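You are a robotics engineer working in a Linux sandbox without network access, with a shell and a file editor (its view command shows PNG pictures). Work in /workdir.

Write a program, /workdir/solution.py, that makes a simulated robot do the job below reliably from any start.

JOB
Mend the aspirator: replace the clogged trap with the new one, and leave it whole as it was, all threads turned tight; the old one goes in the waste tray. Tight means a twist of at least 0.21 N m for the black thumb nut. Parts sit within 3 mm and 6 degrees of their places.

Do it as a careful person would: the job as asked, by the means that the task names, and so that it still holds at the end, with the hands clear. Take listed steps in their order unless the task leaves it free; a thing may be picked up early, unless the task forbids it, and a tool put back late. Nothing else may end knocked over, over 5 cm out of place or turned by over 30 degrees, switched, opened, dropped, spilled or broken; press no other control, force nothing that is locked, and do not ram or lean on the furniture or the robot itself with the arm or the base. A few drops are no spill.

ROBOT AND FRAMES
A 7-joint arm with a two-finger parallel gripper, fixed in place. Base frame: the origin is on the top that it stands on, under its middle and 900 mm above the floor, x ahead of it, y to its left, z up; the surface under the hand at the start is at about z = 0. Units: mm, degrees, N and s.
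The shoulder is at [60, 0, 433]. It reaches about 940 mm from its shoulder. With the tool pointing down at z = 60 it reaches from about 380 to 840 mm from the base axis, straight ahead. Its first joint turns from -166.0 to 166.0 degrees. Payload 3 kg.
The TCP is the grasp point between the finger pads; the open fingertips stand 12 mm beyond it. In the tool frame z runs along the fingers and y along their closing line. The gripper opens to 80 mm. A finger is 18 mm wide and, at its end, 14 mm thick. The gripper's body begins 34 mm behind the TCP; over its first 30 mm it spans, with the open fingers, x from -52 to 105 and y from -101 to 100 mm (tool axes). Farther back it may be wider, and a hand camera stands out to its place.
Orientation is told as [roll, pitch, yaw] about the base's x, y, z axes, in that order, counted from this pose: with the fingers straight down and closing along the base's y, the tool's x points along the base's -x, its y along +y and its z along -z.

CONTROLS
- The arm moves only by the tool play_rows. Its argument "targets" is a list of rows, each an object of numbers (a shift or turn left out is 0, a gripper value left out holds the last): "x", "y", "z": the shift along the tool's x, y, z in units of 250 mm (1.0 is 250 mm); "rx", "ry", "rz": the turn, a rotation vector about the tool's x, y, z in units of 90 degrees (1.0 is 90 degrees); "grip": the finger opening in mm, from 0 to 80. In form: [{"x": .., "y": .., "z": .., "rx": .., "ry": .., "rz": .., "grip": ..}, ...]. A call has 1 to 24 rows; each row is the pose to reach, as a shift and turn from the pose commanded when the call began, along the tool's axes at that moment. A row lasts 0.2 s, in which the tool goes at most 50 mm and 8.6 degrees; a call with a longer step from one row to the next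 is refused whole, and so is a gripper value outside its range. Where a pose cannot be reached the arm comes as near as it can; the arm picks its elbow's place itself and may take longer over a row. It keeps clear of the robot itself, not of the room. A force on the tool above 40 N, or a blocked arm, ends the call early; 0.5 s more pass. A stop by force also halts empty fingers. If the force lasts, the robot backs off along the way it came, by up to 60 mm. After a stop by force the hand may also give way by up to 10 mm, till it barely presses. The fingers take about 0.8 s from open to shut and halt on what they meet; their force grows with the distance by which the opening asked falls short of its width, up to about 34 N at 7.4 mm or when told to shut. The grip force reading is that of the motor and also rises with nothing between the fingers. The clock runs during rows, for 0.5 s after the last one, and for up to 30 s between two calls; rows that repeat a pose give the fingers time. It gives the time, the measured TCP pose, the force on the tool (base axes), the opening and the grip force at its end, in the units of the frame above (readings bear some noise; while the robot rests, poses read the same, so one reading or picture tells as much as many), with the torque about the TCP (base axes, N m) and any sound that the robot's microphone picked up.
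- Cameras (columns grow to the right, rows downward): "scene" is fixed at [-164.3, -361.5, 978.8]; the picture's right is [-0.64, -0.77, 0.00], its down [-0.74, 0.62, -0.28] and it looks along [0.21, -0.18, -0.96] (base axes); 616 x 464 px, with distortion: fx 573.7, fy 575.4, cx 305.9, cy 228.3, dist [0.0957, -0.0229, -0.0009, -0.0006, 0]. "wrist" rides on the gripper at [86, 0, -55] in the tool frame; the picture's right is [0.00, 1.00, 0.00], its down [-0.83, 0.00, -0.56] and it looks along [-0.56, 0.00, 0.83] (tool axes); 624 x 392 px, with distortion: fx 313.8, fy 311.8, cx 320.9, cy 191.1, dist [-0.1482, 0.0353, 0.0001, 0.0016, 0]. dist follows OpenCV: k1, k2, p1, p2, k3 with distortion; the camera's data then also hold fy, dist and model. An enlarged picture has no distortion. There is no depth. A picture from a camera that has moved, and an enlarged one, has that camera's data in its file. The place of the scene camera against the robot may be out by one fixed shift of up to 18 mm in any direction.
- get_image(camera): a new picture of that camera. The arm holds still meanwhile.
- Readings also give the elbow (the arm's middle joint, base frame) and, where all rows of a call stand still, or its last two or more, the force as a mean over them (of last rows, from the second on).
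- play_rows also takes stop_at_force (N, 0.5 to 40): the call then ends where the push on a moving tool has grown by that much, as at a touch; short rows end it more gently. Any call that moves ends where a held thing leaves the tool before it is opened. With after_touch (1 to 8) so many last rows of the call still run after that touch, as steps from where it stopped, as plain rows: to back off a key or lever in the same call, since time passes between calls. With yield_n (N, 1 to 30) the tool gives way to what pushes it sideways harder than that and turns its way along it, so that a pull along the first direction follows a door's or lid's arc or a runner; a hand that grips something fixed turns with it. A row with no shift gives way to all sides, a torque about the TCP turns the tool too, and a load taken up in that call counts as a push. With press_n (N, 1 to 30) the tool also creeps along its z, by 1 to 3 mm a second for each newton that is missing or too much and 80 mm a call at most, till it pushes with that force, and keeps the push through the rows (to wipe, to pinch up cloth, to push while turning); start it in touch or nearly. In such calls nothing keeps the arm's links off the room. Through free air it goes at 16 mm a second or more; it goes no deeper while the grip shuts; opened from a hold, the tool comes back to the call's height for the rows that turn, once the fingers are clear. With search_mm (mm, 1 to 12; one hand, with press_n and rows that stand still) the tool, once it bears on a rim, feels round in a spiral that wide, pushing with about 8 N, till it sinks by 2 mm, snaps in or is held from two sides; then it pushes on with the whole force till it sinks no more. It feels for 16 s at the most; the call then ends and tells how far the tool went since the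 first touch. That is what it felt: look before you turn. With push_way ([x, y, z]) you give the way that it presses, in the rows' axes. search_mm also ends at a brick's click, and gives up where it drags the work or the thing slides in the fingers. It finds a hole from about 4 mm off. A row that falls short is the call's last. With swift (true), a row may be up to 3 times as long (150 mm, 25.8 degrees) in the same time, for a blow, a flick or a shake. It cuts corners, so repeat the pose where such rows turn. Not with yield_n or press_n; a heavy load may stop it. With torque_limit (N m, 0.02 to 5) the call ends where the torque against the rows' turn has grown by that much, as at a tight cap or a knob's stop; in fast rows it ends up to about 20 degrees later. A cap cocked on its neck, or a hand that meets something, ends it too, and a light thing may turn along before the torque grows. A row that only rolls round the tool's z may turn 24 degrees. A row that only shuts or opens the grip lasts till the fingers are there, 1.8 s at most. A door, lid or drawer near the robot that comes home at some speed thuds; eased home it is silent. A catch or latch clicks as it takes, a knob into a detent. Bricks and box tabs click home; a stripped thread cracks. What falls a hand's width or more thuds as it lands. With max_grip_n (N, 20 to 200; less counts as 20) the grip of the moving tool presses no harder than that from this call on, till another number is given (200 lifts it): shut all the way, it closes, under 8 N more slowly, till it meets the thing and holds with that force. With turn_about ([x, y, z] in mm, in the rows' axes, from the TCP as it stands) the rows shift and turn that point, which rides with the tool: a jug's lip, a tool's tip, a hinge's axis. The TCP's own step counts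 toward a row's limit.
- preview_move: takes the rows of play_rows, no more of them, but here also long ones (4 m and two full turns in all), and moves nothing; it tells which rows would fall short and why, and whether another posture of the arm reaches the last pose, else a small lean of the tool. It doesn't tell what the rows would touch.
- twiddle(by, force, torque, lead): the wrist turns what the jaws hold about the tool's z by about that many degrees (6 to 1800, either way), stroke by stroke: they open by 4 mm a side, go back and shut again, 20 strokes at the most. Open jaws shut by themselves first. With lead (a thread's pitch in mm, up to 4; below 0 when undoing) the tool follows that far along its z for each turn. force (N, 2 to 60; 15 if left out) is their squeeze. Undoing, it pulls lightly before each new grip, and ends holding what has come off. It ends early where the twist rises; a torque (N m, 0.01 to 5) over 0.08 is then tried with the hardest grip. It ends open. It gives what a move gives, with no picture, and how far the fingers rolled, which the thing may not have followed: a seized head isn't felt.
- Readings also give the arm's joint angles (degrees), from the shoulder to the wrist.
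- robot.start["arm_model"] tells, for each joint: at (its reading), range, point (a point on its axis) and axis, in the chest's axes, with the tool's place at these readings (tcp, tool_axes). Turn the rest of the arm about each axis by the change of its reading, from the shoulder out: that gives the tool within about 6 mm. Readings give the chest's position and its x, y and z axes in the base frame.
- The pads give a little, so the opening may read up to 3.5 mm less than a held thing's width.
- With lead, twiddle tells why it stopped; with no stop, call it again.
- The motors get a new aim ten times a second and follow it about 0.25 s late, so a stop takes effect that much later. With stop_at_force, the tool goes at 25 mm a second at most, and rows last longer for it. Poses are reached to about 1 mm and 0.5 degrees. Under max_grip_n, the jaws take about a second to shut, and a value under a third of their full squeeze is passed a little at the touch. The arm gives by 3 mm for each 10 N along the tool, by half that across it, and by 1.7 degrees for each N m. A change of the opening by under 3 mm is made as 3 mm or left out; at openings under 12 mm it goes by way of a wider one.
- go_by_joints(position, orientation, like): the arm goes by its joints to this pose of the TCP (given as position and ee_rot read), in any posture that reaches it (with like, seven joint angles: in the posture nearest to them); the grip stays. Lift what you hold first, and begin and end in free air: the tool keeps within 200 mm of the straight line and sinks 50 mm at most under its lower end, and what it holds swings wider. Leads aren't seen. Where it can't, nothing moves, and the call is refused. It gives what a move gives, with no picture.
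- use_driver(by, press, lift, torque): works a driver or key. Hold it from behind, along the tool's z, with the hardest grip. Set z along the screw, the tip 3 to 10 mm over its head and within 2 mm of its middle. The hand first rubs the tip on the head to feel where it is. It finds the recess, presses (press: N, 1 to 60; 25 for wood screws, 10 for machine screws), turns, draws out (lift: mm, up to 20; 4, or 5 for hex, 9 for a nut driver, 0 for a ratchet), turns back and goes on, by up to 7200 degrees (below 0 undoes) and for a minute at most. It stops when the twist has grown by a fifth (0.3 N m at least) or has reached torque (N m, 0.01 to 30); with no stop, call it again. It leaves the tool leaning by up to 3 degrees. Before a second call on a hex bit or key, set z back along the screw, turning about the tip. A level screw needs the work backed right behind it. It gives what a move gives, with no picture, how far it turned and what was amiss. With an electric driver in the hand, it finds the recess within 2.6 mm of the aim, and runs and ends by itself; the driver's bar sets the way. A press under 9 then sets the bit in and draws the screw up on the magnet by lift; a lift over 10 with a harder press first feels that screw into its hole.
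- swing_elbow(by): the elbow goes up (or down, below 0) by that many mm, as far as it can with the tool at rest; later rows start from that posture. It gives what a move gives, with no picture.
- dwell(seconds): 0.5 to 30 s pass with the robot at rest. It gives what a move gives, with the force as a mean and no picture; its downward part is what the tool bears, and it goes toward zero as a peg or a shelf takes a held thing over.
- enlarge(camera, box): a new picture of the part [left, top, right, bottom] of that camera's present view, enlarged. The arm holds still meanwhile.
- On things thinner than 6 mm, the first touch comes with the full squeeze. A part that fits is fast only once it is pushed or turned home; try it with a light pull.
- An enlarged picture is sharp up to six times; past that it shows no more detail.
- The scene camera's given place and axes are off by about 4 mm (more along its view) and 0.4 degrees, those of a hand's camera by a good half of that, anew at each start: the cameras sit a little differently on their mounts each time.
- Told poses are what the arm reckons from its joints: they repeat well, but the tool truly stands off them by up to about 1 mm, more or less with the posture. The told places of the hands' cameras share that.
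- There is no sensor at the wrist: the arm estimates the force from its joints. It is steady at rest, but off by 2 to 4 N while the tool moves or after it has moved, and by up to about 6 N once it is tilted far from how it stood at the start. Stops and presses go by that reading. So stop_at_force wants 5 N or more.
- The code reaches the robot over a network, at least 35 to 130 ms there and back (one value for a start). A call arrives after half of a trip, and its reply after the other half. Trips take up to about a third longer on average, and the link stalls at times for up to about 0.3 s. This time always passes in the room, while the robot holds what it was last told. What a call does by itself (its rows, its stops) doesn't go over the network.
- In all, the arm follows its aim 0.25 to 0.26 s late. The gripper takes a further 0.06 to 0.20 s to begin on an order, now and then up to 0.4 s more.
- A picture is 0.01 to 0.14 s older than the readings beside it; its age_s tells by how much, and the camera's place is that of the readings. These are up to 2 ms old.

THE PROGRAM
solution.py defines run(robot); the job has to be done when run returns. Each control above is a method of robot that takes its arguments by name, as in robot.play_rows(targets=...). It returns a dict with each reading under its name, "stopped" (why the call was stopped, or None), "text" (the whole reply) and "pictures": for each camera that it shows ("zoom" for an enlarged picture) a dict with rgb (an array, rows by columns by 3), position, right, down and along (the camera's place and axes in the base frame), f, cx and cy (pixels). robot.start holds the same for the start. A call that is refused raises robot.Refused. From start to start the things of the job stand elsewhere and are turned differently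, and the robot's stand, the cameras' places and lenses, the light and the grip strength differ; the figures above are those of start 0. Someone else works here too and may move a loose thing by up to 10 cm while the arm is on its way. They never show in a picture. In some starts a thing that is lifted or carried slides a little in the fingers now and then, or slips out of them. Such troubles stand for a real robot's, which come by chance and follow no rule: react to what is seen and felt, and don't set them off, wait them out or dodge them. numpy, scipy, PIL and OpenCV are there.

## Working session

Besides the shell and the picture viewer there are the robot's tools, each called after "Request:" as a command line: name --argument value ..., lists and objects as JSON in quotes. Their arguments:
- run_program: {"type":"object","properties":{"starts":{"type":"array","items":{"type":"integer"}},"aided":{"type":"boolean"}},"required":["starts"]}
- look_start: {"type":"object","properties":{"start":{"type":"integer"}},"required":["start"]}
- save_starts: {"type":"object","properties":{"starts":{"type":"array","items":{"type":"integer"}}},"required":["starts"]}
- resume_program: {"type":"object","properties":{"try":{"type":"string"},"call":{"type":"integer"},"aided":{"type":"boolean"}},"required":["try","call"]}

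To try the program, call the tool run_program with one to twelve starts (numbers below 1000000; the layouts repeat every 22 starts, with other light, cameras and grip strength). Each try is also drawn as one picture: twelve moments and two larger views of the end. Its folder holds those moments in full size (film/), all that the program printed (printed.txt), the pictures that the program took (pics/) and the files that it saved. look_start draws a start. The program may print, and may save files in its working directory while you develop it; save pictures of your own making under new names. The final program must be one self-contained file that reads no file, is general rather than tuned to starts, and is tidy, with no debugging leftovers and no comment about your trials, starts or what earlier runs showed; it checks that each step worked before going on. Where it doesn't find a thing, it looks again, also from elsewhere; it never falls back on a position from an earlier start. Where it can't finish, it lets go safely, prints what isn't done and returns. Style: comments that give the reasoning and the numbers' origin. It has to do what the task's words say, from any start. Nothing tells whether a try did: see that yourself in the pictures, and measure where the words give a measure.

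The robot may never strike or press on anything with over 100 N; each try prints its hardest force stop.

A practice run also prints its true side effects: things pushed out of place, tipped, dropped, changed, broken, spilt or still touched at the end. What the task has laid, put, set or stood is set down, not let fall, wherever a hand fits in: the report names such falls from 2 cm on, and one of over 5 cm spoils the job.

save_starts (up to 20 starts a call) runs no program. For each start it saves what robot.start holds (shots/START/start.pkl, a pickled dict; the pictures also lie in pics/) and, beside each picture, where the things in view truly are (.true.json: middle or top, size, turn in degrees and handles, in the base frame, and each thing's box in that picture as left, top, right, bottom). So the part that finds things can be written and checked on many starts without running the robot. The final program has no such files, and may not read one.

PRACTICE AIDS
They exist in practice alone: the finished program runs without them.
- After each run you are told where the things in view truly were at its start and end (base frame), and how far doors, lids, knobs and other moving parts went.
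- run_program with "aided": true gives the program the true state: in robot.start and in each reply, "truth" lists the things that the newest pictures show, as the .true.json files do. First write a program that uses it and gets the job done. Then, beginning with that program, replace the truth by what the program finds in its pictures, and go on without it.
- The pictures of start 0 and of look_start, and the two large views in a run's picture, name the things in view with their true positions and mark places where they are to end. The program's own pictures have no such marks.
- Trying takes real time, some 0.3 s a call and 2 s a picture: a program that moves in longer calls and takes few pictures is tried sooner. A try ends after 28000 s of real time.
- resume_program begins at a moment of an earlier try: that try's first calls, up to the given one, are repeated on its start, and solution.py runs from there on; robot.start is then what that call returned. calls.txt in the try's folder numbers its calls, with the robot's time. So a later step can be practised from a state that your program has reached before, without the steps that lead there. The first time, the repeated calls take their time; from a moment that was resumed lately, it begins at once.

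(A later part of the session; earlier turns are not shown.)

View /workdir/dev/t.png

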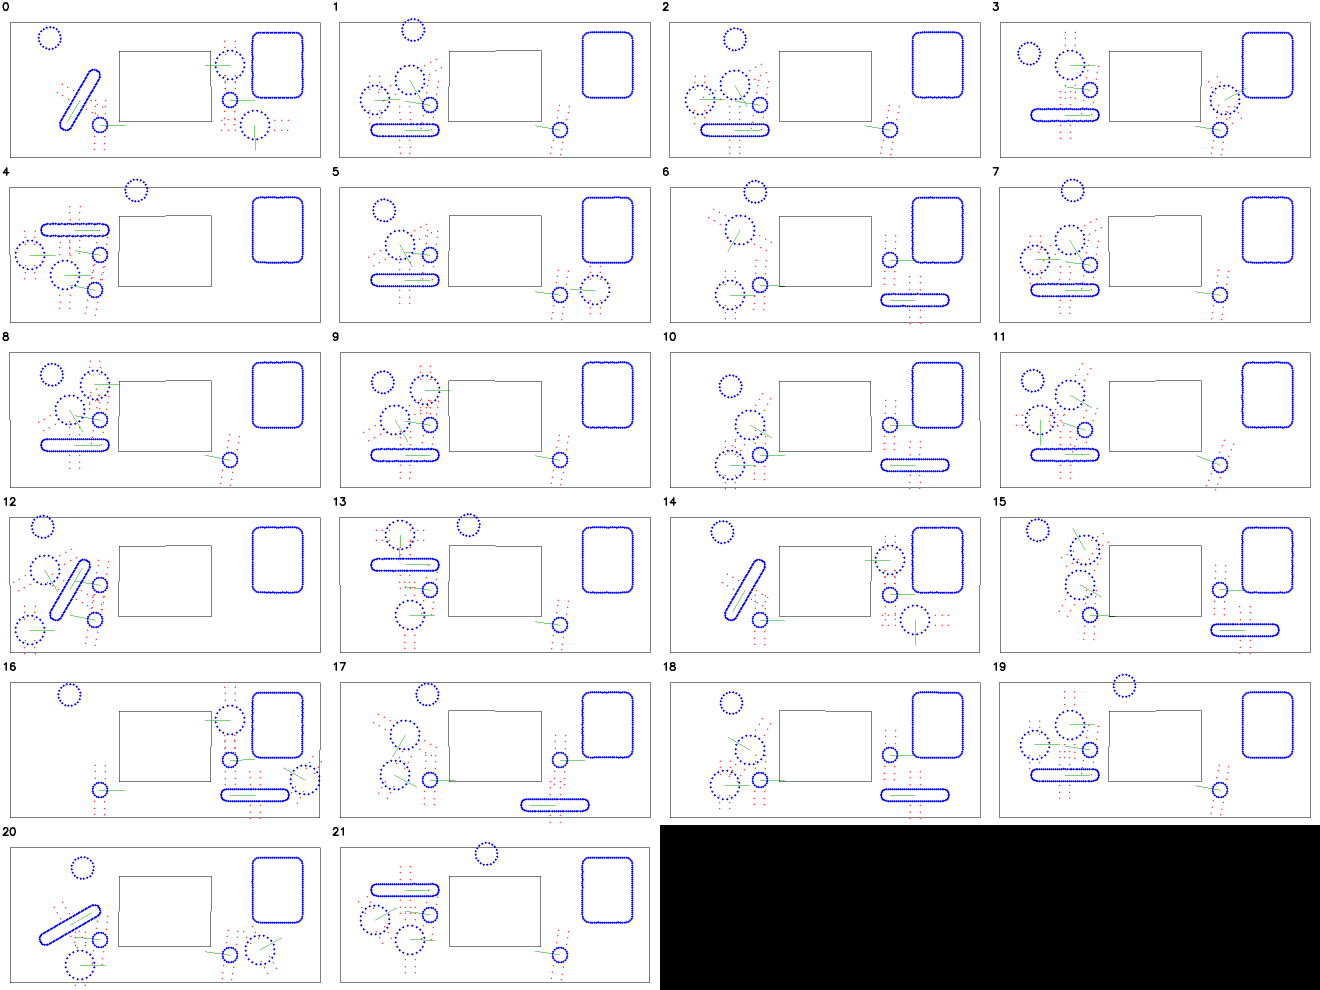

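```bash
cd /workdir; ls; ls dev src; wc -l src/*.py; cat dev/build.sh; cat dev/hook.py
```

```text
__pycache__
dev
pics
runs
shots
solution.py
src
start0
dev:
build.sh
cal4.pkl
dims.py
e1.py
e2.py
e3.py
e4.py
e5.py
e6.py
ed.py
g1.py
g2.py
g3.py
geo.py
h1.py
h2.py
h3.py
h4.py
h5.py
h6.py
hook.py
lay.py
lay2.py
lib0.py
lib1.py
logtile.py
m0.png
m1.png
m2.png
m3.png
mont.py
p1.py
p2.py
p3.py
qs.py
show.py
src_014
src_015
sumup.py
t.png
t1.png
tile.py
tw.py
vis.py
x1.py
x2.py

src:
a_head.py
b_shapes.py
c_vision.py
d_arm.py
e_space.py
f_job.py
  116 src/a_head.py
  122 src/b_shapes.py
  230 src/c_vision.py
  222 src/d_arm.py
   62 src/e_space.py
  642 src/f_job.py
 1394 total
#!/bin/bash
# build.sh [hook files...]
cd /workdir; cat src/[a-z]_*.py "$@" > solution.py; python3 -m py_compile solution.py && wc -l solution.py

# ---- practice hook (not part of the final program)
import pickle as _pk, time as _tm, traceback as _tb
_LOG=[]; _TR=open('trace.txt','w'); _J=[None]; _N=[0]
def _t(*a): print(*a,file=_TR,flush=True)
def _r(v,n=1): return np.round(np.asarray(v,float),n).tolist()
_fit=fit
_names={id(v):k for k,v in dict(NUT=NUT,BAR=BAR,DOME=DOME,BAFFLE=BAFFLE,TRAP=TRAP,TRAY=TRAY,CLAMP=CLAMP).items()}
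def _stack(): return '/'.join(f.name for f in _tb.extract_stack() if f.name not in('run','do','step','fit','_stack','_note','<module>','_run','send','play','main','<listcomp>') and f.filename==_run.__code__.co_filename)
def fit(view,shape,pose,frame,spans,play,step=0.8):
    p,q=_fit(view,shape,pose,frame,spans,play,step); j=_J[0]
    if not hasattr(view,'idx'):
        view.idx=len(_LOG); e={k:v for k,v in view.picture.items() if k!='rgb'}
        e.update(jpg=cv2.imencode('.jpg',view.picture['rgb'][...,::-1],[1,93])[1].tobytes(),tool=(j.arm.tool.p,j.arm.tool.R),width=j.arm.width,mount=j.arm.mount,fits=[],tag=_stack(),board=(j.board.p,j.board.R)); _LOG.append(e)
    _LOG[view.idx]['fits'].append((_names.get(id(shape)),p.p,p.R,q,pose.p,pose.R))
    h=j.arm.tool.inverse()@p
    _t('  fit',view.idx,_stack(),_names.get(id(shape)),'q %.2f'%q,'board',_r(j.board.to_local(p.p),2),'d',_r(frame.R.T@(p.p-pose.p),2),'tilt %.1f'%p.tilt,'hand',_r(h.p,2))
    return p,q
_note0=Arm.note
def _note(self,r):
    _note0(self,r); j=_J[0]; _N[0]+=1
    b=j.board if j is not None and j.board is not None else Pose([0,0,0])
    _t(r['time_s'],_stack(),_r(b.to_local(self.tool.p)),_r(r['ee_rot']),'F',r['wrist_force'],'T',r['wrist_torque'][2],'w',r['width'],'q',[int(v) for v in r['joint angles']][2:4],(r['stopped'] or '')[:110],[l for l in r['text'].split('\n') if 'sound' in l or 'hear' in l] or '')
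Arm.note=_note
_init=Job.__init__
def _i(self,robot): _init(self,robot); _J[0]=self
Job.__init__=_i
_run=run
def run(robot):
    t0=_tm.time()
    try: _run(robot)
    finally:
        _pk.dump(_LOG,open('log.pkl','wb')); j=_J[0]
        _t('mount',_r(j.arm.mount,2),'board',_r(j.board.p,2),j.board.yaw)
        print('sim',j.arm.reply['time_s'],'real',int(_tm.time()-t0),'cpu',int(_tm.process_time()))
```

```bash
cd /workdir; cat src/a_head.py src/b_shapes.py src/c_vision.py
```

```text
"""Change the aspirator's trap.

The stack is taken apart (two thumb nuts, clamp bar, dome, baffle) and laid on the board, the
clogged trap is set in the waste tray, and the stack is rebuilt round the new trap in the order
of the leaflet. Every part is found by fitting its outline to pictures of the hand camera: where
it lies, how it sits in the fingers, and whether it is home. Units: mm, degrees, N.
"""
import cv2
import numpy as np
from scipy.optimize import least_squares
from scipy.spatial.transform import Rotation

UP = np.array([0.0, 0.0, 1.0])


class Mishap(Exception):
    """Something went wrong that another attempt may put right."""


class Trouble(Exception):
    """The job cannot go on."""


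# ---------------------------------------------------------------------------------- geometry

def turn(vector):
    """The matrix of a rotation vector."""
    return Rotation.from_rotvec(vector, degrees=True).as_matrix()


def turn_vector(R):
    return Rotation.from_matrix(R).as_rotvec(degrees=True)


def rot_y(angle):
    return turn([0.0, angle, 0.0])


def rot_z(angle):
    return turn(angle * UP)


def wrap(angle):
    return (angle + 180.0) % 360.0 - 180.0


def turn_onto(a, b):
    """The rotation vector that takes direction a to direction b the shortest way."""
    return unit(np.cross(a, b) + 1e-12) * angle_between(a, b)


def heading(v):
    return float(np.degrees(np.arctan2(v[1], v[0])))


def unit(v):
    return v / np.linalg.norm(v, axis=-1, keepdims=True)


def angle_between(a, b):
    return float(np.degrees(np.arccos(np.clip(unit(a) @ unit(b), -1, 1))))


def apart(a, b):
    """Distance seen from above."""
    return float(np.hypot(a[0] - b[0], a[1] - b[1]))


def at_height(p, z):
    return np.array([p[0], p[1], z], float)


def lattice(spans, step):
    """All combinations of whole steps within plus and minus each span."""
    axes = [np.arange(-int(s / step), int(s / step) + 1) * step for s in spans]
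    return np.stack(np.meshgrid(*axes, indexing="ij"), axis=-1).reshape(-1, len(spans))


def outside_box(points, half):
    """Distance, seen from above, from a rectangle round the origin; below zero inside."""
    q = np.abs(points[..., :2]) - half
    return np.linalg.norm(np.maximum(q, 0), axis=-1) + np.minimum(q.max(axis=-1), 0)


class Pose:
    """A frame: origin p, axes in the columns of R."""

    def __init__(self, p, R=np.eye(3)):
        self.p, self.R = np.array(p, float), np.array(R, float)

    def __matmul__(self, other):
        return Pose(self.to_world(other.p), self.R @ other.R)

    def inverse(self):
        return Pose(-self.R.T @ self.p, self.R.T)

    def to_world(self, points):
        return np.asarray(points, float) @ self.R.T + self.p

    def to_local(self, points):
        return (np.asarray(points, float) - self.p) @ self.R

    def shifted(self, by):
        return Pose(self.p + by, self.R)

    def raised(self, by):
        return self.shifted(by * UP)

    @property
    def yaw(self):
        return heading(self.R[:, 0])

    @property
    def tilt(self):
        return angle_between(self.R[:, 2], UP)


# ------------------------------------------------------------------------------------ shapes
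# A shape has its origin in the middle of its foot. It gives its edges (outline), what it hides
# (contains), points inside it (body) and its plan as a rounded rectangle (half, corner).

def circle(radius, z, count, centre=(0.0, 0.0), start=0.0, sweep=360.0):
    """Points and tangents of a level circle or arc."""
    a = np.radians(start + (np.arange(count) + 0.5) * sweep / count)
    cos, sin, zero = np.cos(a), np.sin(a), np.zeros(count)
    return (np.stack([centre[0] + radius * cos, centre[1] + radius * sin, zero + z], axis=1),
            np.stack([-sin, cos, zero], axis=1))


def line(a, b, count):
    a, b = np.array(a, float), np.array(b, float)
    return a + ((np.arange(count) + 0.5) / count)[:, None] * (b - a), np.tile(unit(b - a), (count, 1))


def joined(curves):
    return np.vstack([c[0] for c in curves]), np.vstack([c[1] for c in curves])


def rounded_box(half, corner, z):
    """Points and tangents, some 4 mm apart, of a level rectangle with round corners."""
    x, y = np.array(half) - corner
    centres = np.array([[x, y, z], [-x, y, z], [-x, -y, z], [x, -y, z]])
    curves = []
    for k in range(4):
        a, b = centres[[k - 1, k]] + corner * rot_z(90 * k)[:, 0]
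        curves.append(circle(corner, z, 5, centres[k], 90 * k, 90))
        if apart(a, b) > 4:
            curves.append(line(a, b, int(apart(a, b) / 4)))
    return joined(curves)


class Round:
    """A turned part: solid drums (radius, from z, to z) and the circles (radius, z) that show."""

    def __init__(self, drums, circles, bore=0.0):
        self.drums, self.circles, self.bore = drums, circles, bore
        self.radius = self.corner = max(d[0] for d in drums)
        self.half = np.array([self.radius, self.radius])
        self.height = max(d[2] for d in drums)
        self.body = np.vstack([circle(0.6 * r, (low + 3 * high) / 4, 8)[0] for r, low, high in drums])

    def outline(self, eye):
        curves = [circle(r, z, int(24 + 1.2 * r)) for r, z in self.circles]
        for r, low, high in self.drums:
            distance = np.hypot(eye[0], eye[1])
            if high - low > 9 and distance > 1.5 * r:
                for side in (-1, 1):
                    a = np.arctan2(eye[1], eye[0]) + side * np.arccos(r / distance)
                    x, y = r * np.cos(a), r * np.sin(a)
                    curves.append(line((x, y, low + 1), (x, y, high - 2), int((high - low) / 3)))
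        return joined(curves)

    def contains(self, points):
        r, z = np.hypot(points[..., 0], points[..., 1]), points[..., 2]
        return np.any([(r < radius - 0.4) & (z > low + 0.3) & (z < high - 0.3)
                       for radius, low, high in self.drums], axis=0) & (r >= self.bore)


class Bar:
    """The clamp bar, with round ends and a hole for each stud."""
    half, corner, radius, height = np.array([68.0, 12.0]), 12.0, 68.0, 10.0
    body = lattice([40, 0, 0], 10) + 5 * UP

    def outline(self, eye):
        face = self.height if eye[2] > 0 else 0.0
        return joined([rounded_box(self.half, self.corner, z) for z in (0.0, self.height)]
                      + [circle(4.8, face, 24, (side * STUD_X, 0)) for side in (-1, 1)])

    def contains(self, points):
        return ((outside_box(points, self.half - self.corner) < self.corner - 0.4)
                & (np.abs(points[..., 2] - 5) < 4.7))


class Tray:
    """The waste tray; only its rim is looked for."""
    half, corner, radius, height = np.array([50.0, 65.0]), 14.0, 80.0, 28.0
    body = lattice([30, 45, 0], 15) + 15 * UP

    def outline(self, eye):
        return joined([rounded_box(self.half - wall, self.corner - wall, self.height) for wall in (0, 3)])

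    def contains(self, points):
        return np.zeros(points.shape[:-1], bool)


class Group:
    """Shapes, each with its offset, that are looked for as one."""

    def __init__(self, members):
        self.members = [(shape, np.array(offset, float)) for shape, offset in members]
        self.radius = max(shape.radius for shape, _ in members)
        self.height = 0.0

    def outline(self, eye):
        curves = [(shape.outline(eye - offset), offset) for shape, offset in self.members]
        return joined([(points + offset, tangents) for (points, tangents), offset in curves])

    def contains(self, points):
        return np.any([shape.contains(points - offset) for shape, offset in self.members], axis=0)


# The kit's measures. The board's frame has its origin at z = 0 under the housing's axis, x along
# the studs toward the tray and y toward the leaflet.
BOARD_TOP, BOARD_HALF = 8.0, np.array([310.0, 135.0])
BASE_TOP, BASE_MIDDLE, BASE_HALF = 50.0, np.array([0.0, 7.5, 0.0]), np.array([92.0, 70.5])
TRAY_PLACE, TRAY_FLOOR = np.array([225.0, 50.0, BOARD_TOP]), 4.0
STUD_X, STUD_TIP, HOUSING_RIM = 54.0, 153.3, 99.5
BAR_SEAT, NUT_SEAT = 131.0, 141.0
PITCH, THREAD_START = 1.25, 148.7  # a nut whose foot is at this height just meets the thread

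NUT = Round([(14.8, 5.2, 16), (11.1, 0, 5.2)], [(14.53, 16), (4.31, 16), (14.8, 5.2), (11.1, 0)])
DOME = Round([(29, 0, 28)], [(28.9, 27.1), (29, 0.7)])
BAFFLE = Round([(23, 0, 8.6), (29, 8.6, 11.5), (13, 11.5, 31)],
               [(28.95, 11.5), (28.95, 8.6), (13, 30.1), (13, 12.7)])
TRAP = Round([(22, 4, 30), (6.5, 0, 63)], [(21.7, 30.2), (17.9, 30), (22.1, 4.3), (5.5, 63)])
HOUSING = Round([(28.5, BASE_TOP, HOUSING_RIM)], [], bore=23.9)
BAR, TRAY = Bar(), Tray()
CLAMP = Group([(BAR, (0, 0, BAR_SEAT)), (NUT, (-STUD_X, 0, NUT_SEAT)), (NUT, (STUD_X, 0, NUT_SEAT))])

# ------------------------------------------------------------------------------------ vision

class View:
    """A picture with its camera. mount corrects the told camera: a shift and a turn in its own
    axes. The fingers (hand: the tool's pose and the opening) and screens (shapes with their poses)
    hide what is behind them."""

    def __init__(self, picture, mount=np.zeros(6), hand=None, screens=()):
        self.picture, self.hand, self.screens = picture, hand, screens
        self.rgb = np.asarray(picture["rgb"], np.float32)
        self.focal = np.array([picture["f"], picture.get("fy", picture["f"])])
        self.centre = np.array([picture["cx"], picture["cy"]])
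        self.dist = np.asarray(picture.get("dist", np.zeros(5)), float)
        self.size = np.array(self.rgb.shape[1::-1])
        self.fields = {}
        self.set_mount(mount)

    def set_mount(self, mount):
        axes = np.stack([self.picture[k] for k in ("right", "down", "along")], axis=1)
        self.camera = Pose(self.picture["position"], axes) @ Pose(mount[:3], turn(mount[3:]))

    def project(self, points):
        q = self.camera.to_local(points)
        xy = q[..., :2] / np.maximum(q[..., 2:], 1.0)
        if self.dist.any():
            k1, k2, p1, p2, k3 = self.dist
            x, y = xy[..., 0], xy[..., 1]
            r2 = np.minimum(x * x + y * y, 2.0)  # the polynomial only holds inside the picture
            gain = 1 + r2 * (k1 + r2 * (k2 + r2 * k3))
            xy = np.stack([x * gain + 2 * p1 * x * y + p2 * (r2 + 2 * x * x),
                           y * gain + p1 * (r2 + 2 * y * y) + 2 * p2 * x * y], axis=-1)
        return np.where(q[..., 2:] > 1, xy * self.focal + self.centre, -1e3)

    def scale(self, point):
        """Pixels per mm at a point."""
        return self.focal[0] / max(self.camera.to_local(point)[2], 20.0)

    def shows(self, pixels, margin=2):
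        return np.all((pixels >= margin) & (pixels <= self.size - 1 - margin), axis=-1)

    def read(self, image, pixels):
        """Nearest values of an image of this view; zero outside."""
        i = np.rint(np.clip(pixels, 0, self.size - 1)).astype(np.intp)
        values = image[i[..., 1], i[..., 0]]
        values[~self.shows(pixels)] = 0
        return values

    def colours(self, points):
        if "colour" not in self.fields:
            self.fields["colour"] = cv2.GaussianBlur(self.rgb, (0, 0), 1.2)
        return self.read(self.fields["colour"], self.project(points))

    def edge_field(self, blur):
        """Edges as complex numbers: twice their direction as the angle, so that light-to-dark
        equals dark-to-light, and a length that saturates at 1 well above the picture's grain."""
        blur = max(0.8, round(blur * 2) / 2)
        if blur not in self.fields:
            smooth = cv2.GaussianBlur(self.rgb, (0, 0), blur)
            gx = cv2.Sobel(smooth, cv2.CV_32F, 1, 0, scale=0.125)
            gy = cv2.Sobel(smooth, cv2.CV_32F, 0, 1, scale=0.125)
            xx, yy, xy = (gx * gx).sum(2), (gy * gy).sum(2), (gx * gy).sum(2)
            grain = max(9 * np.percentile(xx + yy, 35), 2.0 / blur ** 2)
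            self.fields[blur] = ((xx - yy + 2j * xy) / (xx + yy + grain)).astype(np.complex64)
        return self.fields[blur]

    def normals(self, points, tangents):
        """Pixels of outline points and the unit normals of the outline there."""
        pixels = self.project(points)
        along = unit(self.project(points + 0.1 * tangents) - pixels + 1e-9)
        return pixels, along[..., ::-1] * [1, -1]

    def nearest_edges(self, pixels, normals, reach):
        """Along each normal the best edge within reach pixels, and how clear it is (0 to 1)."""
        if "sharp" not in self.fields:
            self.fields["sharp"] = cv2.GaussianBlur(self.rgb, (0, 0), 1.0)
        steps = np.arange(-reach - 2, reach + 3)
        path = (pixels[:, None] + steps[:, None] * normals[:, None]).astype(np.float32)
        line = cv2.remap(self.fields["sharp"], path[..., 0], path[..., 1], cv2.INTER_LINEAR,
                         borderMode=cv2.BORDER_REPLICATE)
        slope = np.linalg.norm(line[:, 2:] - line[:, :-2], axis=2)
        before, here, after = slope[:, :-2], slope[:, 1:-1], slope[:, 2:]
        peaks = np.where((here >= before) & (here >= after), here, 0)
        best = np.argmax(np.sqrt(peaks) * np.exp(-(steps[2:-2] / reach) ** 2), axis=1)
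        a, b, c, peak = (v[np.arange(len(pixels)), best] for v in (before, here, after, peaks))
        offset = steps[2:-2][best] + np.clip(0.5 * (a - c) / np.minimum(a - 2 * b + c, -1e-6), -1, 1)
        return pixels + offset[:, None] * normals, peak / np.hypot(peak, 8.0)


def visible_outline(view, shape, pose):
    """Points and tangents (in the shape's frame) of the edges that nothing hides."""
    eye = pose.to_local(view.camera.p)
    points, tangents = shape.outline(eye)
    sight = points[:, None] + np.r_[1.5:12:1.5, 12:90:3][:, None] * unit(eye - points)[:, None]
    hidden = shape.contains(sight)
    for screen, place in view.screens:
        hidden |= screen.contains(place.to_local(pose.to_world(sight)))
    if view.hand is not None:
        tool, opening = view.hand
        q = tool.to_local(pose.to_world(sight))
        out = np.abs(q[..., 1]) - opening / 2
        hidden |= (np.abs(q[..., 0]) < 11) & (q[..., 2] < 13) & (out > -1) & (out < 28)
    keep = ~hidden.any(axis=1) & view.shows(view.project(pose.to_world(points)), -20)
    return points[keep], tangents[keep]


def edge_match(view, points, tangents, shifts, blur):
    """For each shift of an outline, how well the picture's edges run along it (at most 1)."""
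    if len(points) < 12:
        return np.zeros(len(shifts))
    normals = view.normals(points, tangents)[1]
    wanted = (normals[:, 0] - 1j * normals[:, 1]) ** 2
    found = view.read(view.edge_field(blur), view.project(points + shifts[:, None]))
    return (found * wanted.astype(np.complex64)).real.mean(axis=1)


def match(view, shape, pose):
    """The quality of a fit: the edge match at a blur of a quarter millimetre."""
    points, tangents = visible_outline(view, shape, pose)
    return float(edge_match(view, pose.to_world(points), tangents @ pose.R.T, np.zeros((1, 3)),
                            0.25 * view.scale(pose.p))[0])


def nudged(pose, frame, move):
    """The pose shifted along and turned about the axes of frame."""
    spin = turn(frame.R @ move[3:])
    return Pose(frame.p + spin @ (pose.p - frame.p) + frame.R @ move[:3], spin @ pose.R)


def search(view, shape, pose, frame, spans, step, keep=1):
    """The best (match, pose) pairs on a lattice: shifts and turns of up to spans in frame."""
    shifts = lattice(spans[:3], step) @ frame.R.T
    found = []
    for spin in lattice(spans[3:], np.degrees(1.4 * step / max(shape.radius, shape.height))):
        trial = nudged(pose, frame, np.r_[0, 0, 0, spin])
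        points, tangents = visible_outline(view, shape, trial)
        scores = edge_match(view, trial.to_world(points), tangents @ trial.R.T, shifts,
                            0.5 * step * view.scale(pose.p))
        found += [(scores[i], trial.shifted(shifts[i])) for i in np.argsort(-scores)[:keep]]
    return sorted(found, key=lambda f: -f[0])[:keep]


def refine(view, shape, pose, frame, play, reach=1.0):
    """Pull the outline onto the nearest edges. play gives, for the six moves in frame, how far
    each may be expected to go (0: not at all)."""
    play = np.asarray(play, float)
    free = play > 0
    move = np.zeros(6)
    scale = view.scale(pose.p)
    for width in (reach, 0.6 * reach, 0.4 * reach):
        now = nudged(pose, frame, move)
        points, tangents = visible_outline(view, shape, now)
        if len(points) < 12:
            break
        pixels, normals = view.normals(now.to_world(points), tangents @ now.R.T)
        edges, clear = view.nearest_edges(pixels, normals, max(2, int(round(width * scale))))
        clear *= view.shows(pixels)

        def misfit(values):
            trial = np.zeros(6)
            trial[free] = values
            off = ((view.project(nudged(pose, frame, trial).to_world(points)) - edges) * normals).sum(1)
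            tolerance = max(0.6, 0.25 * width * scale)
            return np.r_[clear * np.sign(off) * np.sqrt(np.log1p((off / tolerance) ** 2)), values / play[free]]

        move[free] = least_squares(misfit, move[free], max_nfev=12).x
    return nudged(pose, frame, move)


def fit(view, shape, pose, frame, spans, play, step=0.8):
    """Search, then refine the few best finds: returns the pose and its quality."""
    fits = [refine(view, shape, start, frame, play, 1.3 * step)
            for _, start in search(view, shape, pose, frame, spans, step, keep=4)]
    qualities = [match(view, shape, f) for f in fits]
    return fits[int(np.argmax(qualities))], max(qualities)


def ramp(value, low, high):
    return np.clip((value - low) / (high - low), 0, 1)


def likeness(colour, rgb):
    """How much (0 to 1) pixels look like a named colour. Shares of the three channels are used,
    since the light's strength varies."""
    r, g, b = np.moveaxis(rgb / (rgb.sum(axis=-1, keepdims=True) + 10), -1, 0)
    if colour == "red":
        return ramp(r - g, 0.15, 0.3)
    if colour == "yellow":
        return ramp(g - b, 0.12, 0.24) * ramp(g - 0.65 * r, 0, 0.04)
    if colour == "brown":
        return ramp(g - b, 0.03, 0.07) * ramp(0.85 * r - g, 0, 0.03) * ramp(g - r, -0.25, -0.18)
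    if colour == "blue":
        return ramp(b - g, 0.08, 0.16)
    grey = 1 - ramp(np.maximum(np.abs(r - g), np.abs(g - b)), 0.1, 0.2)
    return grey * (1 - ramp(rgb.mean(axis=-1), 100, 150)) if colour == "black" else grey


def colour_match(view, shape, pose, colour):
    points = pose.to_world(shape.body)
    seen = view.shows(view.project(points))
    return float(likeness(colour, view.colours(points[seen])).mean()) if seen.any() else 0.0


def find_board(view):
    """The board's frame, to about 20 mm, and how convincing it is (at most 3): the place and turn
    at which a light aspirator on a dark board has a red tray beside it."""
    def level(span, z):
        points = lattice([span, span, 0], 10) + z * UP
        return points.reshape(span // 5 + 1, -1, 3)

    def light(z):
        ratio = (view.colours(level(900, z)).sum(axis=-1) + 1) / (np.median(view.rgb.sum(axis=-1)) + 1)
        return np.clip(np.log(ratio) / 0.5, -1, 1) * view.shows(view.project(level(900, z)))

    def mean_over(image, mask):
        return cv2.filter2D(image.astype(np.float32), -1, np.float32(mask / mask.sum()),
                            borderType=cv2.BORDER_CONSTANT)

    top, ground = light(BASE_TOP), light(BOARD_TOP)
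    red = likeness("red", view.colours(level(900, 25)))
    best = (-np.inf, None)
    for yaw in range(0, 360, 3):
        local = level(340, 0) @ rot_z(yaw)
        base = outside_box(local - BASE_MIDDLE, BASE_HALF)
        tray = outside_box(local - TRAY_PLACE, TRAY.half)
        bare = (outside_box(local, BOARD_HALF) < 0) & (base > 10) & (tray > 0)
        score = mean_over(top, base < 0) - mean_over(ground, bare) + mean_over(red, tray < 0)
        if score.max() > best[0]:
            best = (score.max(), Pose(level(900, 0).reshape(-1, 3)[score.argmax()], rot_z(yaw)))
    return best[1], float(best[0])
```

```bash
cd /workdir; cat src/d_arm.py src/e_space.py
```

```text
# --------------------------------------------------------------------------------------- arm

DOWN = np.diag([-1.0, 1.0, -1.0])  # the tool's axes at roll, pitch and yaw 0
SHOULDER = np.array([60.0, 0.0, 433.0])
UPPER_ARM, FOREARM, WRIST_BACK, WRIST_ASIDE = 326.6, 392.8, 207.0, 88.0  # from the arm's model
# Shoulder to wrist. The elbow's stops are at 201 and 719; under about 250 the arm evades the
# near one by swinging its elbow over.
SPAN_MIN, SPAN_MAX = 250.0, 700.0
# The tool's yaw, counted from the arm's azimuth: the last joint's range less 14 degrees.
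ROLL_MIN, ROLL_MAX = -105.0, 195.0


def azimuth(p):
    return heading(p - SHOULDER)


def attitude(yaw, pitch=0.0):
    """The tool pointing down, then pitched about the line along which the fingers close."""
    return rot_z(yaw) @ rot_y(pitch) @ DOWN


def yaw_and_tilt(tool):
    """The tool's yaw, unwrapped as the last joint has it, and the rotation vector that tilts it."""
    tilt = turn_onto(UP, -tool.R[:, 2])
    yaw = heading((turn(-tilt) @ tool.R @ DOWN)[:, 0])
    middle = azimuth(tool.p) + (ROLL_MIN + ROLL_MAX) / 2
    return middle + wrap(yaw - middle), tilt


def wrist_span(tool):
    flange = tool.p - WRIST_BACK * tool.R[:, 2] - SHOULDER
    along = flange @ tool.R[:, 2]
    return float(np.hypot(np.sqrt(max(flange @ flange - along ** 2, 0)) - WRIST_ASIDE, along))


def reachable(tool):
    roll = yaw_and_tilt(tool)[0] - azimuth(tool.p)
    return SPAN_MIN <= wrist_span(tool) <= SPAN_MAX and ROLL_MIN <= roll <= ROLL_MAX


def strain(points):
    """How far places lie outside the ring in which the upright tool can go from the table up to the
    height of the stack without leaning."""
    reach = np.linalg.norm((points - SHOULDER)[..., :2], axis=-1)
    return np.maximum(np.maximum(325 - reach, reach - 740), 0)


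def swung(pose, vector, about):
    """The pose turned by a rotation vector about a point."""
    return Pose(about + turn(vector) @ (pose.p - about), turn(vector) @ pose.R)


def leaned(tool, about=None):
    """The pose, leaned in the arm's plane as little as brings the wrist within reach."""
    axis = rot_z(azimuth(tool.p))[:, 1] * (1 if wrist_span(tool) < SPAN_MIN else -1)
    for angle in np.arange(0, 50, 0.5):
        trial = swung(tool, angle * axis, tool.p if about is None else about)
        if SPAN_MIN <= wrist_span(trial) <= SPAN_MAX:
            break
    return trial


def plain_posture(tool):
    """Joint angles with the elbow up in the arm's plane. The bent links add 14.6 degrees at the
    shoulder and 26.8 at the elbow."""
    yaw, tilt = yaw_and_tilt(tool)
    plane = rot_z(azimuth(tool.p))
    lean = float(tilt @ plane[:, 1])
    wrist = plane.T @ (tool.p - SHOULDER) + rot_y(lean) @ [-WRIST_ASIDE, 0, WRIST_BACK]

    def corner(a, b, opposite):
        return np.degrees(np.arccos(np.clip((a * a + b * b - opposite ** 2) / (2 * a * b), -1, 1)))

    span = np.linalg.norm(wrist)
    shoulder = angle_between(wrist, UP) - corner(UPPER_ARM, span, FOREARM) - 14.6
    elbow = 180 + 26.8 - corner(UPPER_ARM, FOREARM, span)
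    return [azimuth(tool.p), float(shoulder), 0.0, float(elbow), 0.0,
            float(180 - shoulder - elbow + lean), azimuth(tool.p) - yaw]


class Arm:
    """Moves and pictures. tool is the measured pose; aim is the commanded one, from which the
    robot counts its rows."""

    def __init__(self, robot):
        self.robot = robot
        self.least_width = None  # while something is held: under this the jaws have lost it
        self.mount, self.screens = np.zeros(6), []
        self.note(robot.start)
        self.aim = self.tool
        self.lens = robot.start["pictures"]["wrist"]
        self.lens_in_tool = self.tool.inverse() @ View(self.lens).camera

    def note(self, reply):
        self.reply, self.width = reply, reply["width"]
        turned = Rotation.from_euler("xyz", reply["ee_rot"], degrees=True).as_matrix()
        self.tool = Pose(reply["position"], turned @ DOWN)

    def check_hold(self):
        if self.least_width is not None and self.width < self.least_width:
            self.least_width = None
            raise Mishap("it slipped out of the fingers")

    def send(self, rows, end, **options):
        """Play rows that end at the pose end. Tells whether a touch that was felt for ended them."""
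        self.note(self.robot.play_rows(targets=rows, **options))
        stopped = self.reply["stopped"]
        if not stopped:
            self.aim = end
        elif "on the row" in stopped and np.linalg.norm(end.p - self.aim.p) > 0.1:
            way = unit(end.p - self.aim.p)
            self.aim = self.aim.shifted(way * ((self.tool.p - self.aim.p) @ way))
        else:
            self.aim = self.tool
        self.check_hold()
        if stopped and ("left the tool" in stopped or not {"stop_at_force", "search_mm"} & options.keys()):
            raise Mishap(stopped)
        return bool(stopped)

    def play(self, poses, opening=None, **options):
        for first in range(0, len(poses), 18):  # 18 rows of 8 degrees stay under half a turn
            batch, rows = poses[first:first + 18], []
            for pose in batch:
                step = self.aim.inverse() @ pose
                values = np.r_[step.p / 250, turn_vector(step.R) / 90]
                rows.append(dict(zip(("x", "y", "z", "rx", "ry", "rz"), values.round(6).tolist())))
            if opening is not None:
                rows[0]["grip"] = float(opening)
            if self.send(rows, batch[-1], **options):
                return True
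        return False

    def move(self, goal, step=40.0, opening=None, **options):
        """Go straight to a pose in rows of at most step mm, leaning where the reach calls for it."""
        start = self.aim
        (yaw0, tilt0), (yaw1, tilt1) = yaw_and_tilt(start), yaw_and_tilt(goal)
        count = int(max(np.linalg.norm(goal.p - start.p) / step, abs(yaw1 - yaw0) / 8)) + 1
        for count in range(count, count + 40):
            poses = [leaned(Pose(start.p + t * (goal.p - start.p),
                                 turn(tilt0 + t * (tilt1 - tilt0)) @ attitude(yaw0 + t * (yaw1 - yaw0))))
                     for t in np.arange(1, count + 1) / count]
            if all(np.linalg.norm(turn_vector(a.R.T @ b.R)) < 8.3 for a, b in zip([start] + poses, poses)):
                break
        return self.play(poses, opening, **options)

    def rise(self, by, **options):
        return self.move(self.aim.raised(by), **options)

    def travel(self, goal, height, opening=None):
        """Up to a height, over, and down to the goal, feeling for anything unforeseen."""
        if apart(self.aim.p, goal.p) > 15 or angle_between(self.aim.R[:, 0], goal.R[:, 0]) > 15:
            if self.aim.p[2] < height - 1:
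                self.rise(height - self.aim.p[2])
            self.move(Pose(at_height(goal.p, max(height, goal.p[2])), goal.R), opening=opening)
            self.straighten()
        if opening is not None and abs(self.width - opening) > 3:
            self.grip(opening)
        if goal.p[2] < min(self.aim.p[2], height) - 1:
            if self.move(goal, step=20, stop_at_force=15):
                raise Mishap("something is in the way")
        elif np.linalg.norm(self.aim.p - goal.p) > 0.01:
            self.move(goal)

    def straighten(self):
        """If the elbow has swung far aside, bring it back: the arm reaches less from there."""
        if abs(self.reply["joint angles"][2]) < 45:
            return
        goal = self.aim
        self.rise(80)
        angles = Rotation.from_matrix(self.aim.R @ DOWN).as_euler("xyz", degrees=True)
        try:
            self.note(self.robot.go_by_joints(position=self.aim.p.tolist(), orientation=angles.tolist(),
                                              like=plain_posture(self.aim)))
            self.aim = self.tool
        except self.robot.Refused:
            pass
        self.move(goal)

    def settle(self, goal):
        """Reach a pose to 0.4 mm. The joints stick by about 1 mm, so the tool closes in on a
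        shrinking spiral. What error is then left is one in the aim as reckoned here."""
        self.move(goal, step=15)
        for _ in range(3):
            self.play([goal.shifted(rot_z(137.5 * k)[:, 0] * 0.3 * (6 - k)) for k in range(7)])
            error, twist = self.tool.p - goal.p, turn_vector(self.tool.R @ goal.R.T)
            if np.linalg.norm(error * [1, 1, 0.5]) < 0.4 and np.linalg.norm(twist) < 0.5:
                return
            if np.linalg.norm(error) > 8 or np.linalg.norm(twist) > 5:
                self.aim = self.tool
                raise Mishap("the arm did not get there")
            self.aim = Pose(goal.p + 0.6 * error, turn(0.6 * twist) @ goal.R)
        self.move(goal)

    def grip(self, opening, **options):
        self.send([{"grip": float(opening)}], self.aim, **options)

    def roll(self, angle, opening=None, **options):
        """Set the jaws, then turn about the tool's axis, anticlockwise as seen from above."""
        count = int(np.ceil(abs(angle) / 23.9))
        rows = [] if opening is None else [{"grip": float(opening)}]
        rows += [{"rz": -angle / 90 * k / count} for k in range(1, count + 1)]
        self.send(rows, self.aim @ Pose(np.zeros(3), rot_z(-angle)), **options)

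    def hand_view(self, picture):
        return View(picture, self.mount, (self.tool, self.width), self.screens)

    def look(self):
        return self.hand_view(self.robot.get_image(camera="wrist")["pictures"]["wrist"])

    def zoom(self, shape, pose, margin):
        """An enlarged picture of where a shape is expected, with margin mm round it."""
        view = View(self.lens)
        view.camera = self.tool @ self.lens_in_tool
        points = pose.to_world(shape.outline(pose.to_local(view.camera.p))[0])
        pixels = np.clip(view.project(points), 0, view.size)
        low, high = pixels.min(axis=0), pixels.max(axis=0)
        share = np.max((high - low + 2 * margin * view.scale(points.mean(axis=0))) / view.size)
        half = np.clip(share, 1 / 6, 0.99) * view.size / 2  # sharp up to six times
        middle = np.clip((low + high) / 2, half, view.size - half)
        box = [int(v) for v in np.r_[middle - half, middle + half]]
        return self.hand_view(self.robot.enlarge(camera="wrist", box=box)["pictures"]["zoom"])

# ------------------------------------------------------------------------------- parts, room

class Part:
    """A loose thing. seat is the height of its foot in the stack; hold is the TCP's height over
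    its foot when it is gripped, and width what the jaws then read. entry is how far over its seat
    it first meets the stack."""

    def __init__(self, name, shape, colour, seat=0.0, hold=0.0, width=0.0, entry=0.0, stud=0.0):
        self.name, self.shape, self.colour = name, shape, colour
        self.place, self.hold, self.width, self.entry = np.array([stud, 0.0, seat]), hold, width, entry
        self.opening = min(width + 18, 80.0)
        self.pose = None     # where it was last seen
        self.in_hand = None  # its pose in the tool's frame, while it is held
        self.last_grasp = None  # the tool's pose when it was last let go


class Block:
    """Something to keep clear of: a rounded rectangle, solid up to the height top."""

    def __init__(self, pose, half, corner, top):
        self.pose, self.core, self.corner, self.top = pose, np.array(half) - corner, corner, top

    def distance(self, points):
        """Heights are known about three times as well as places, and count so much more."""
        beside = outside_box(self.pose.to_local(points), self.core) - self.corner
        return np.maximum(beside, 3 * (points[..., 2] - self.top))


def block_of(part):
    pose, shape = part.pose, part.shape
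    return Block(pose, shape.half, shape.corner, pose.p[2] + shape.height)


def tower_blocks(board):
    """What rises from the aspirator's base: the studs, the housing and the hose."""
    return [Block(board, [STUD_X + 8, 8], 8, STUD_TIP),
            Block(board, [30, 30], 30, HOUSING_RIM),
            Block(board @ Pose([0, 30, 0]), [12, 30], 12, 90)]


def fixed_blocks(board):
    base = Block(board @ Pose(BASE_MIDDLE - [0, 5, 0]), BASE_HALF + [0, 5], 5, BASE_TOP)  # with its dial
    own_stand = Block(Pose([-50, 0, 0]), [200, 240], 0, 100)
    return [base, own_stand] + tower_blocks(board)


def clearance(points, board, blocks):
    """The least distance of each set of points from the blocks and from the leaflet, whose foot is
    at least 155 mm behind the housing and which leans back by 0.4 of its height."""
    local = board.to_local(points)
    leaflet = 155 + 0.4 * local[..., 2] - local[..., 1]
    return np.min([leaflet] + [block.distance(points) for block in blocks], axis=0).min(axis=-1)


def hand_points(opening):
    """The hand's underside in the tool's frame: fingers, body and camera."""
    fingers = [(x, side * (opening / 2 + out), z) for x in (-10, 10) for side in (-1, 1)
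               for out, z in ((0, 12), (14, 12), (26, -10))]
    body = lattice([40, 100, 0], 20) - 34 * UP
    camera = lattice([25, 25, 0], 25) + [80, 0, -34]
    return np.vstack([fingers, body, camera])
```

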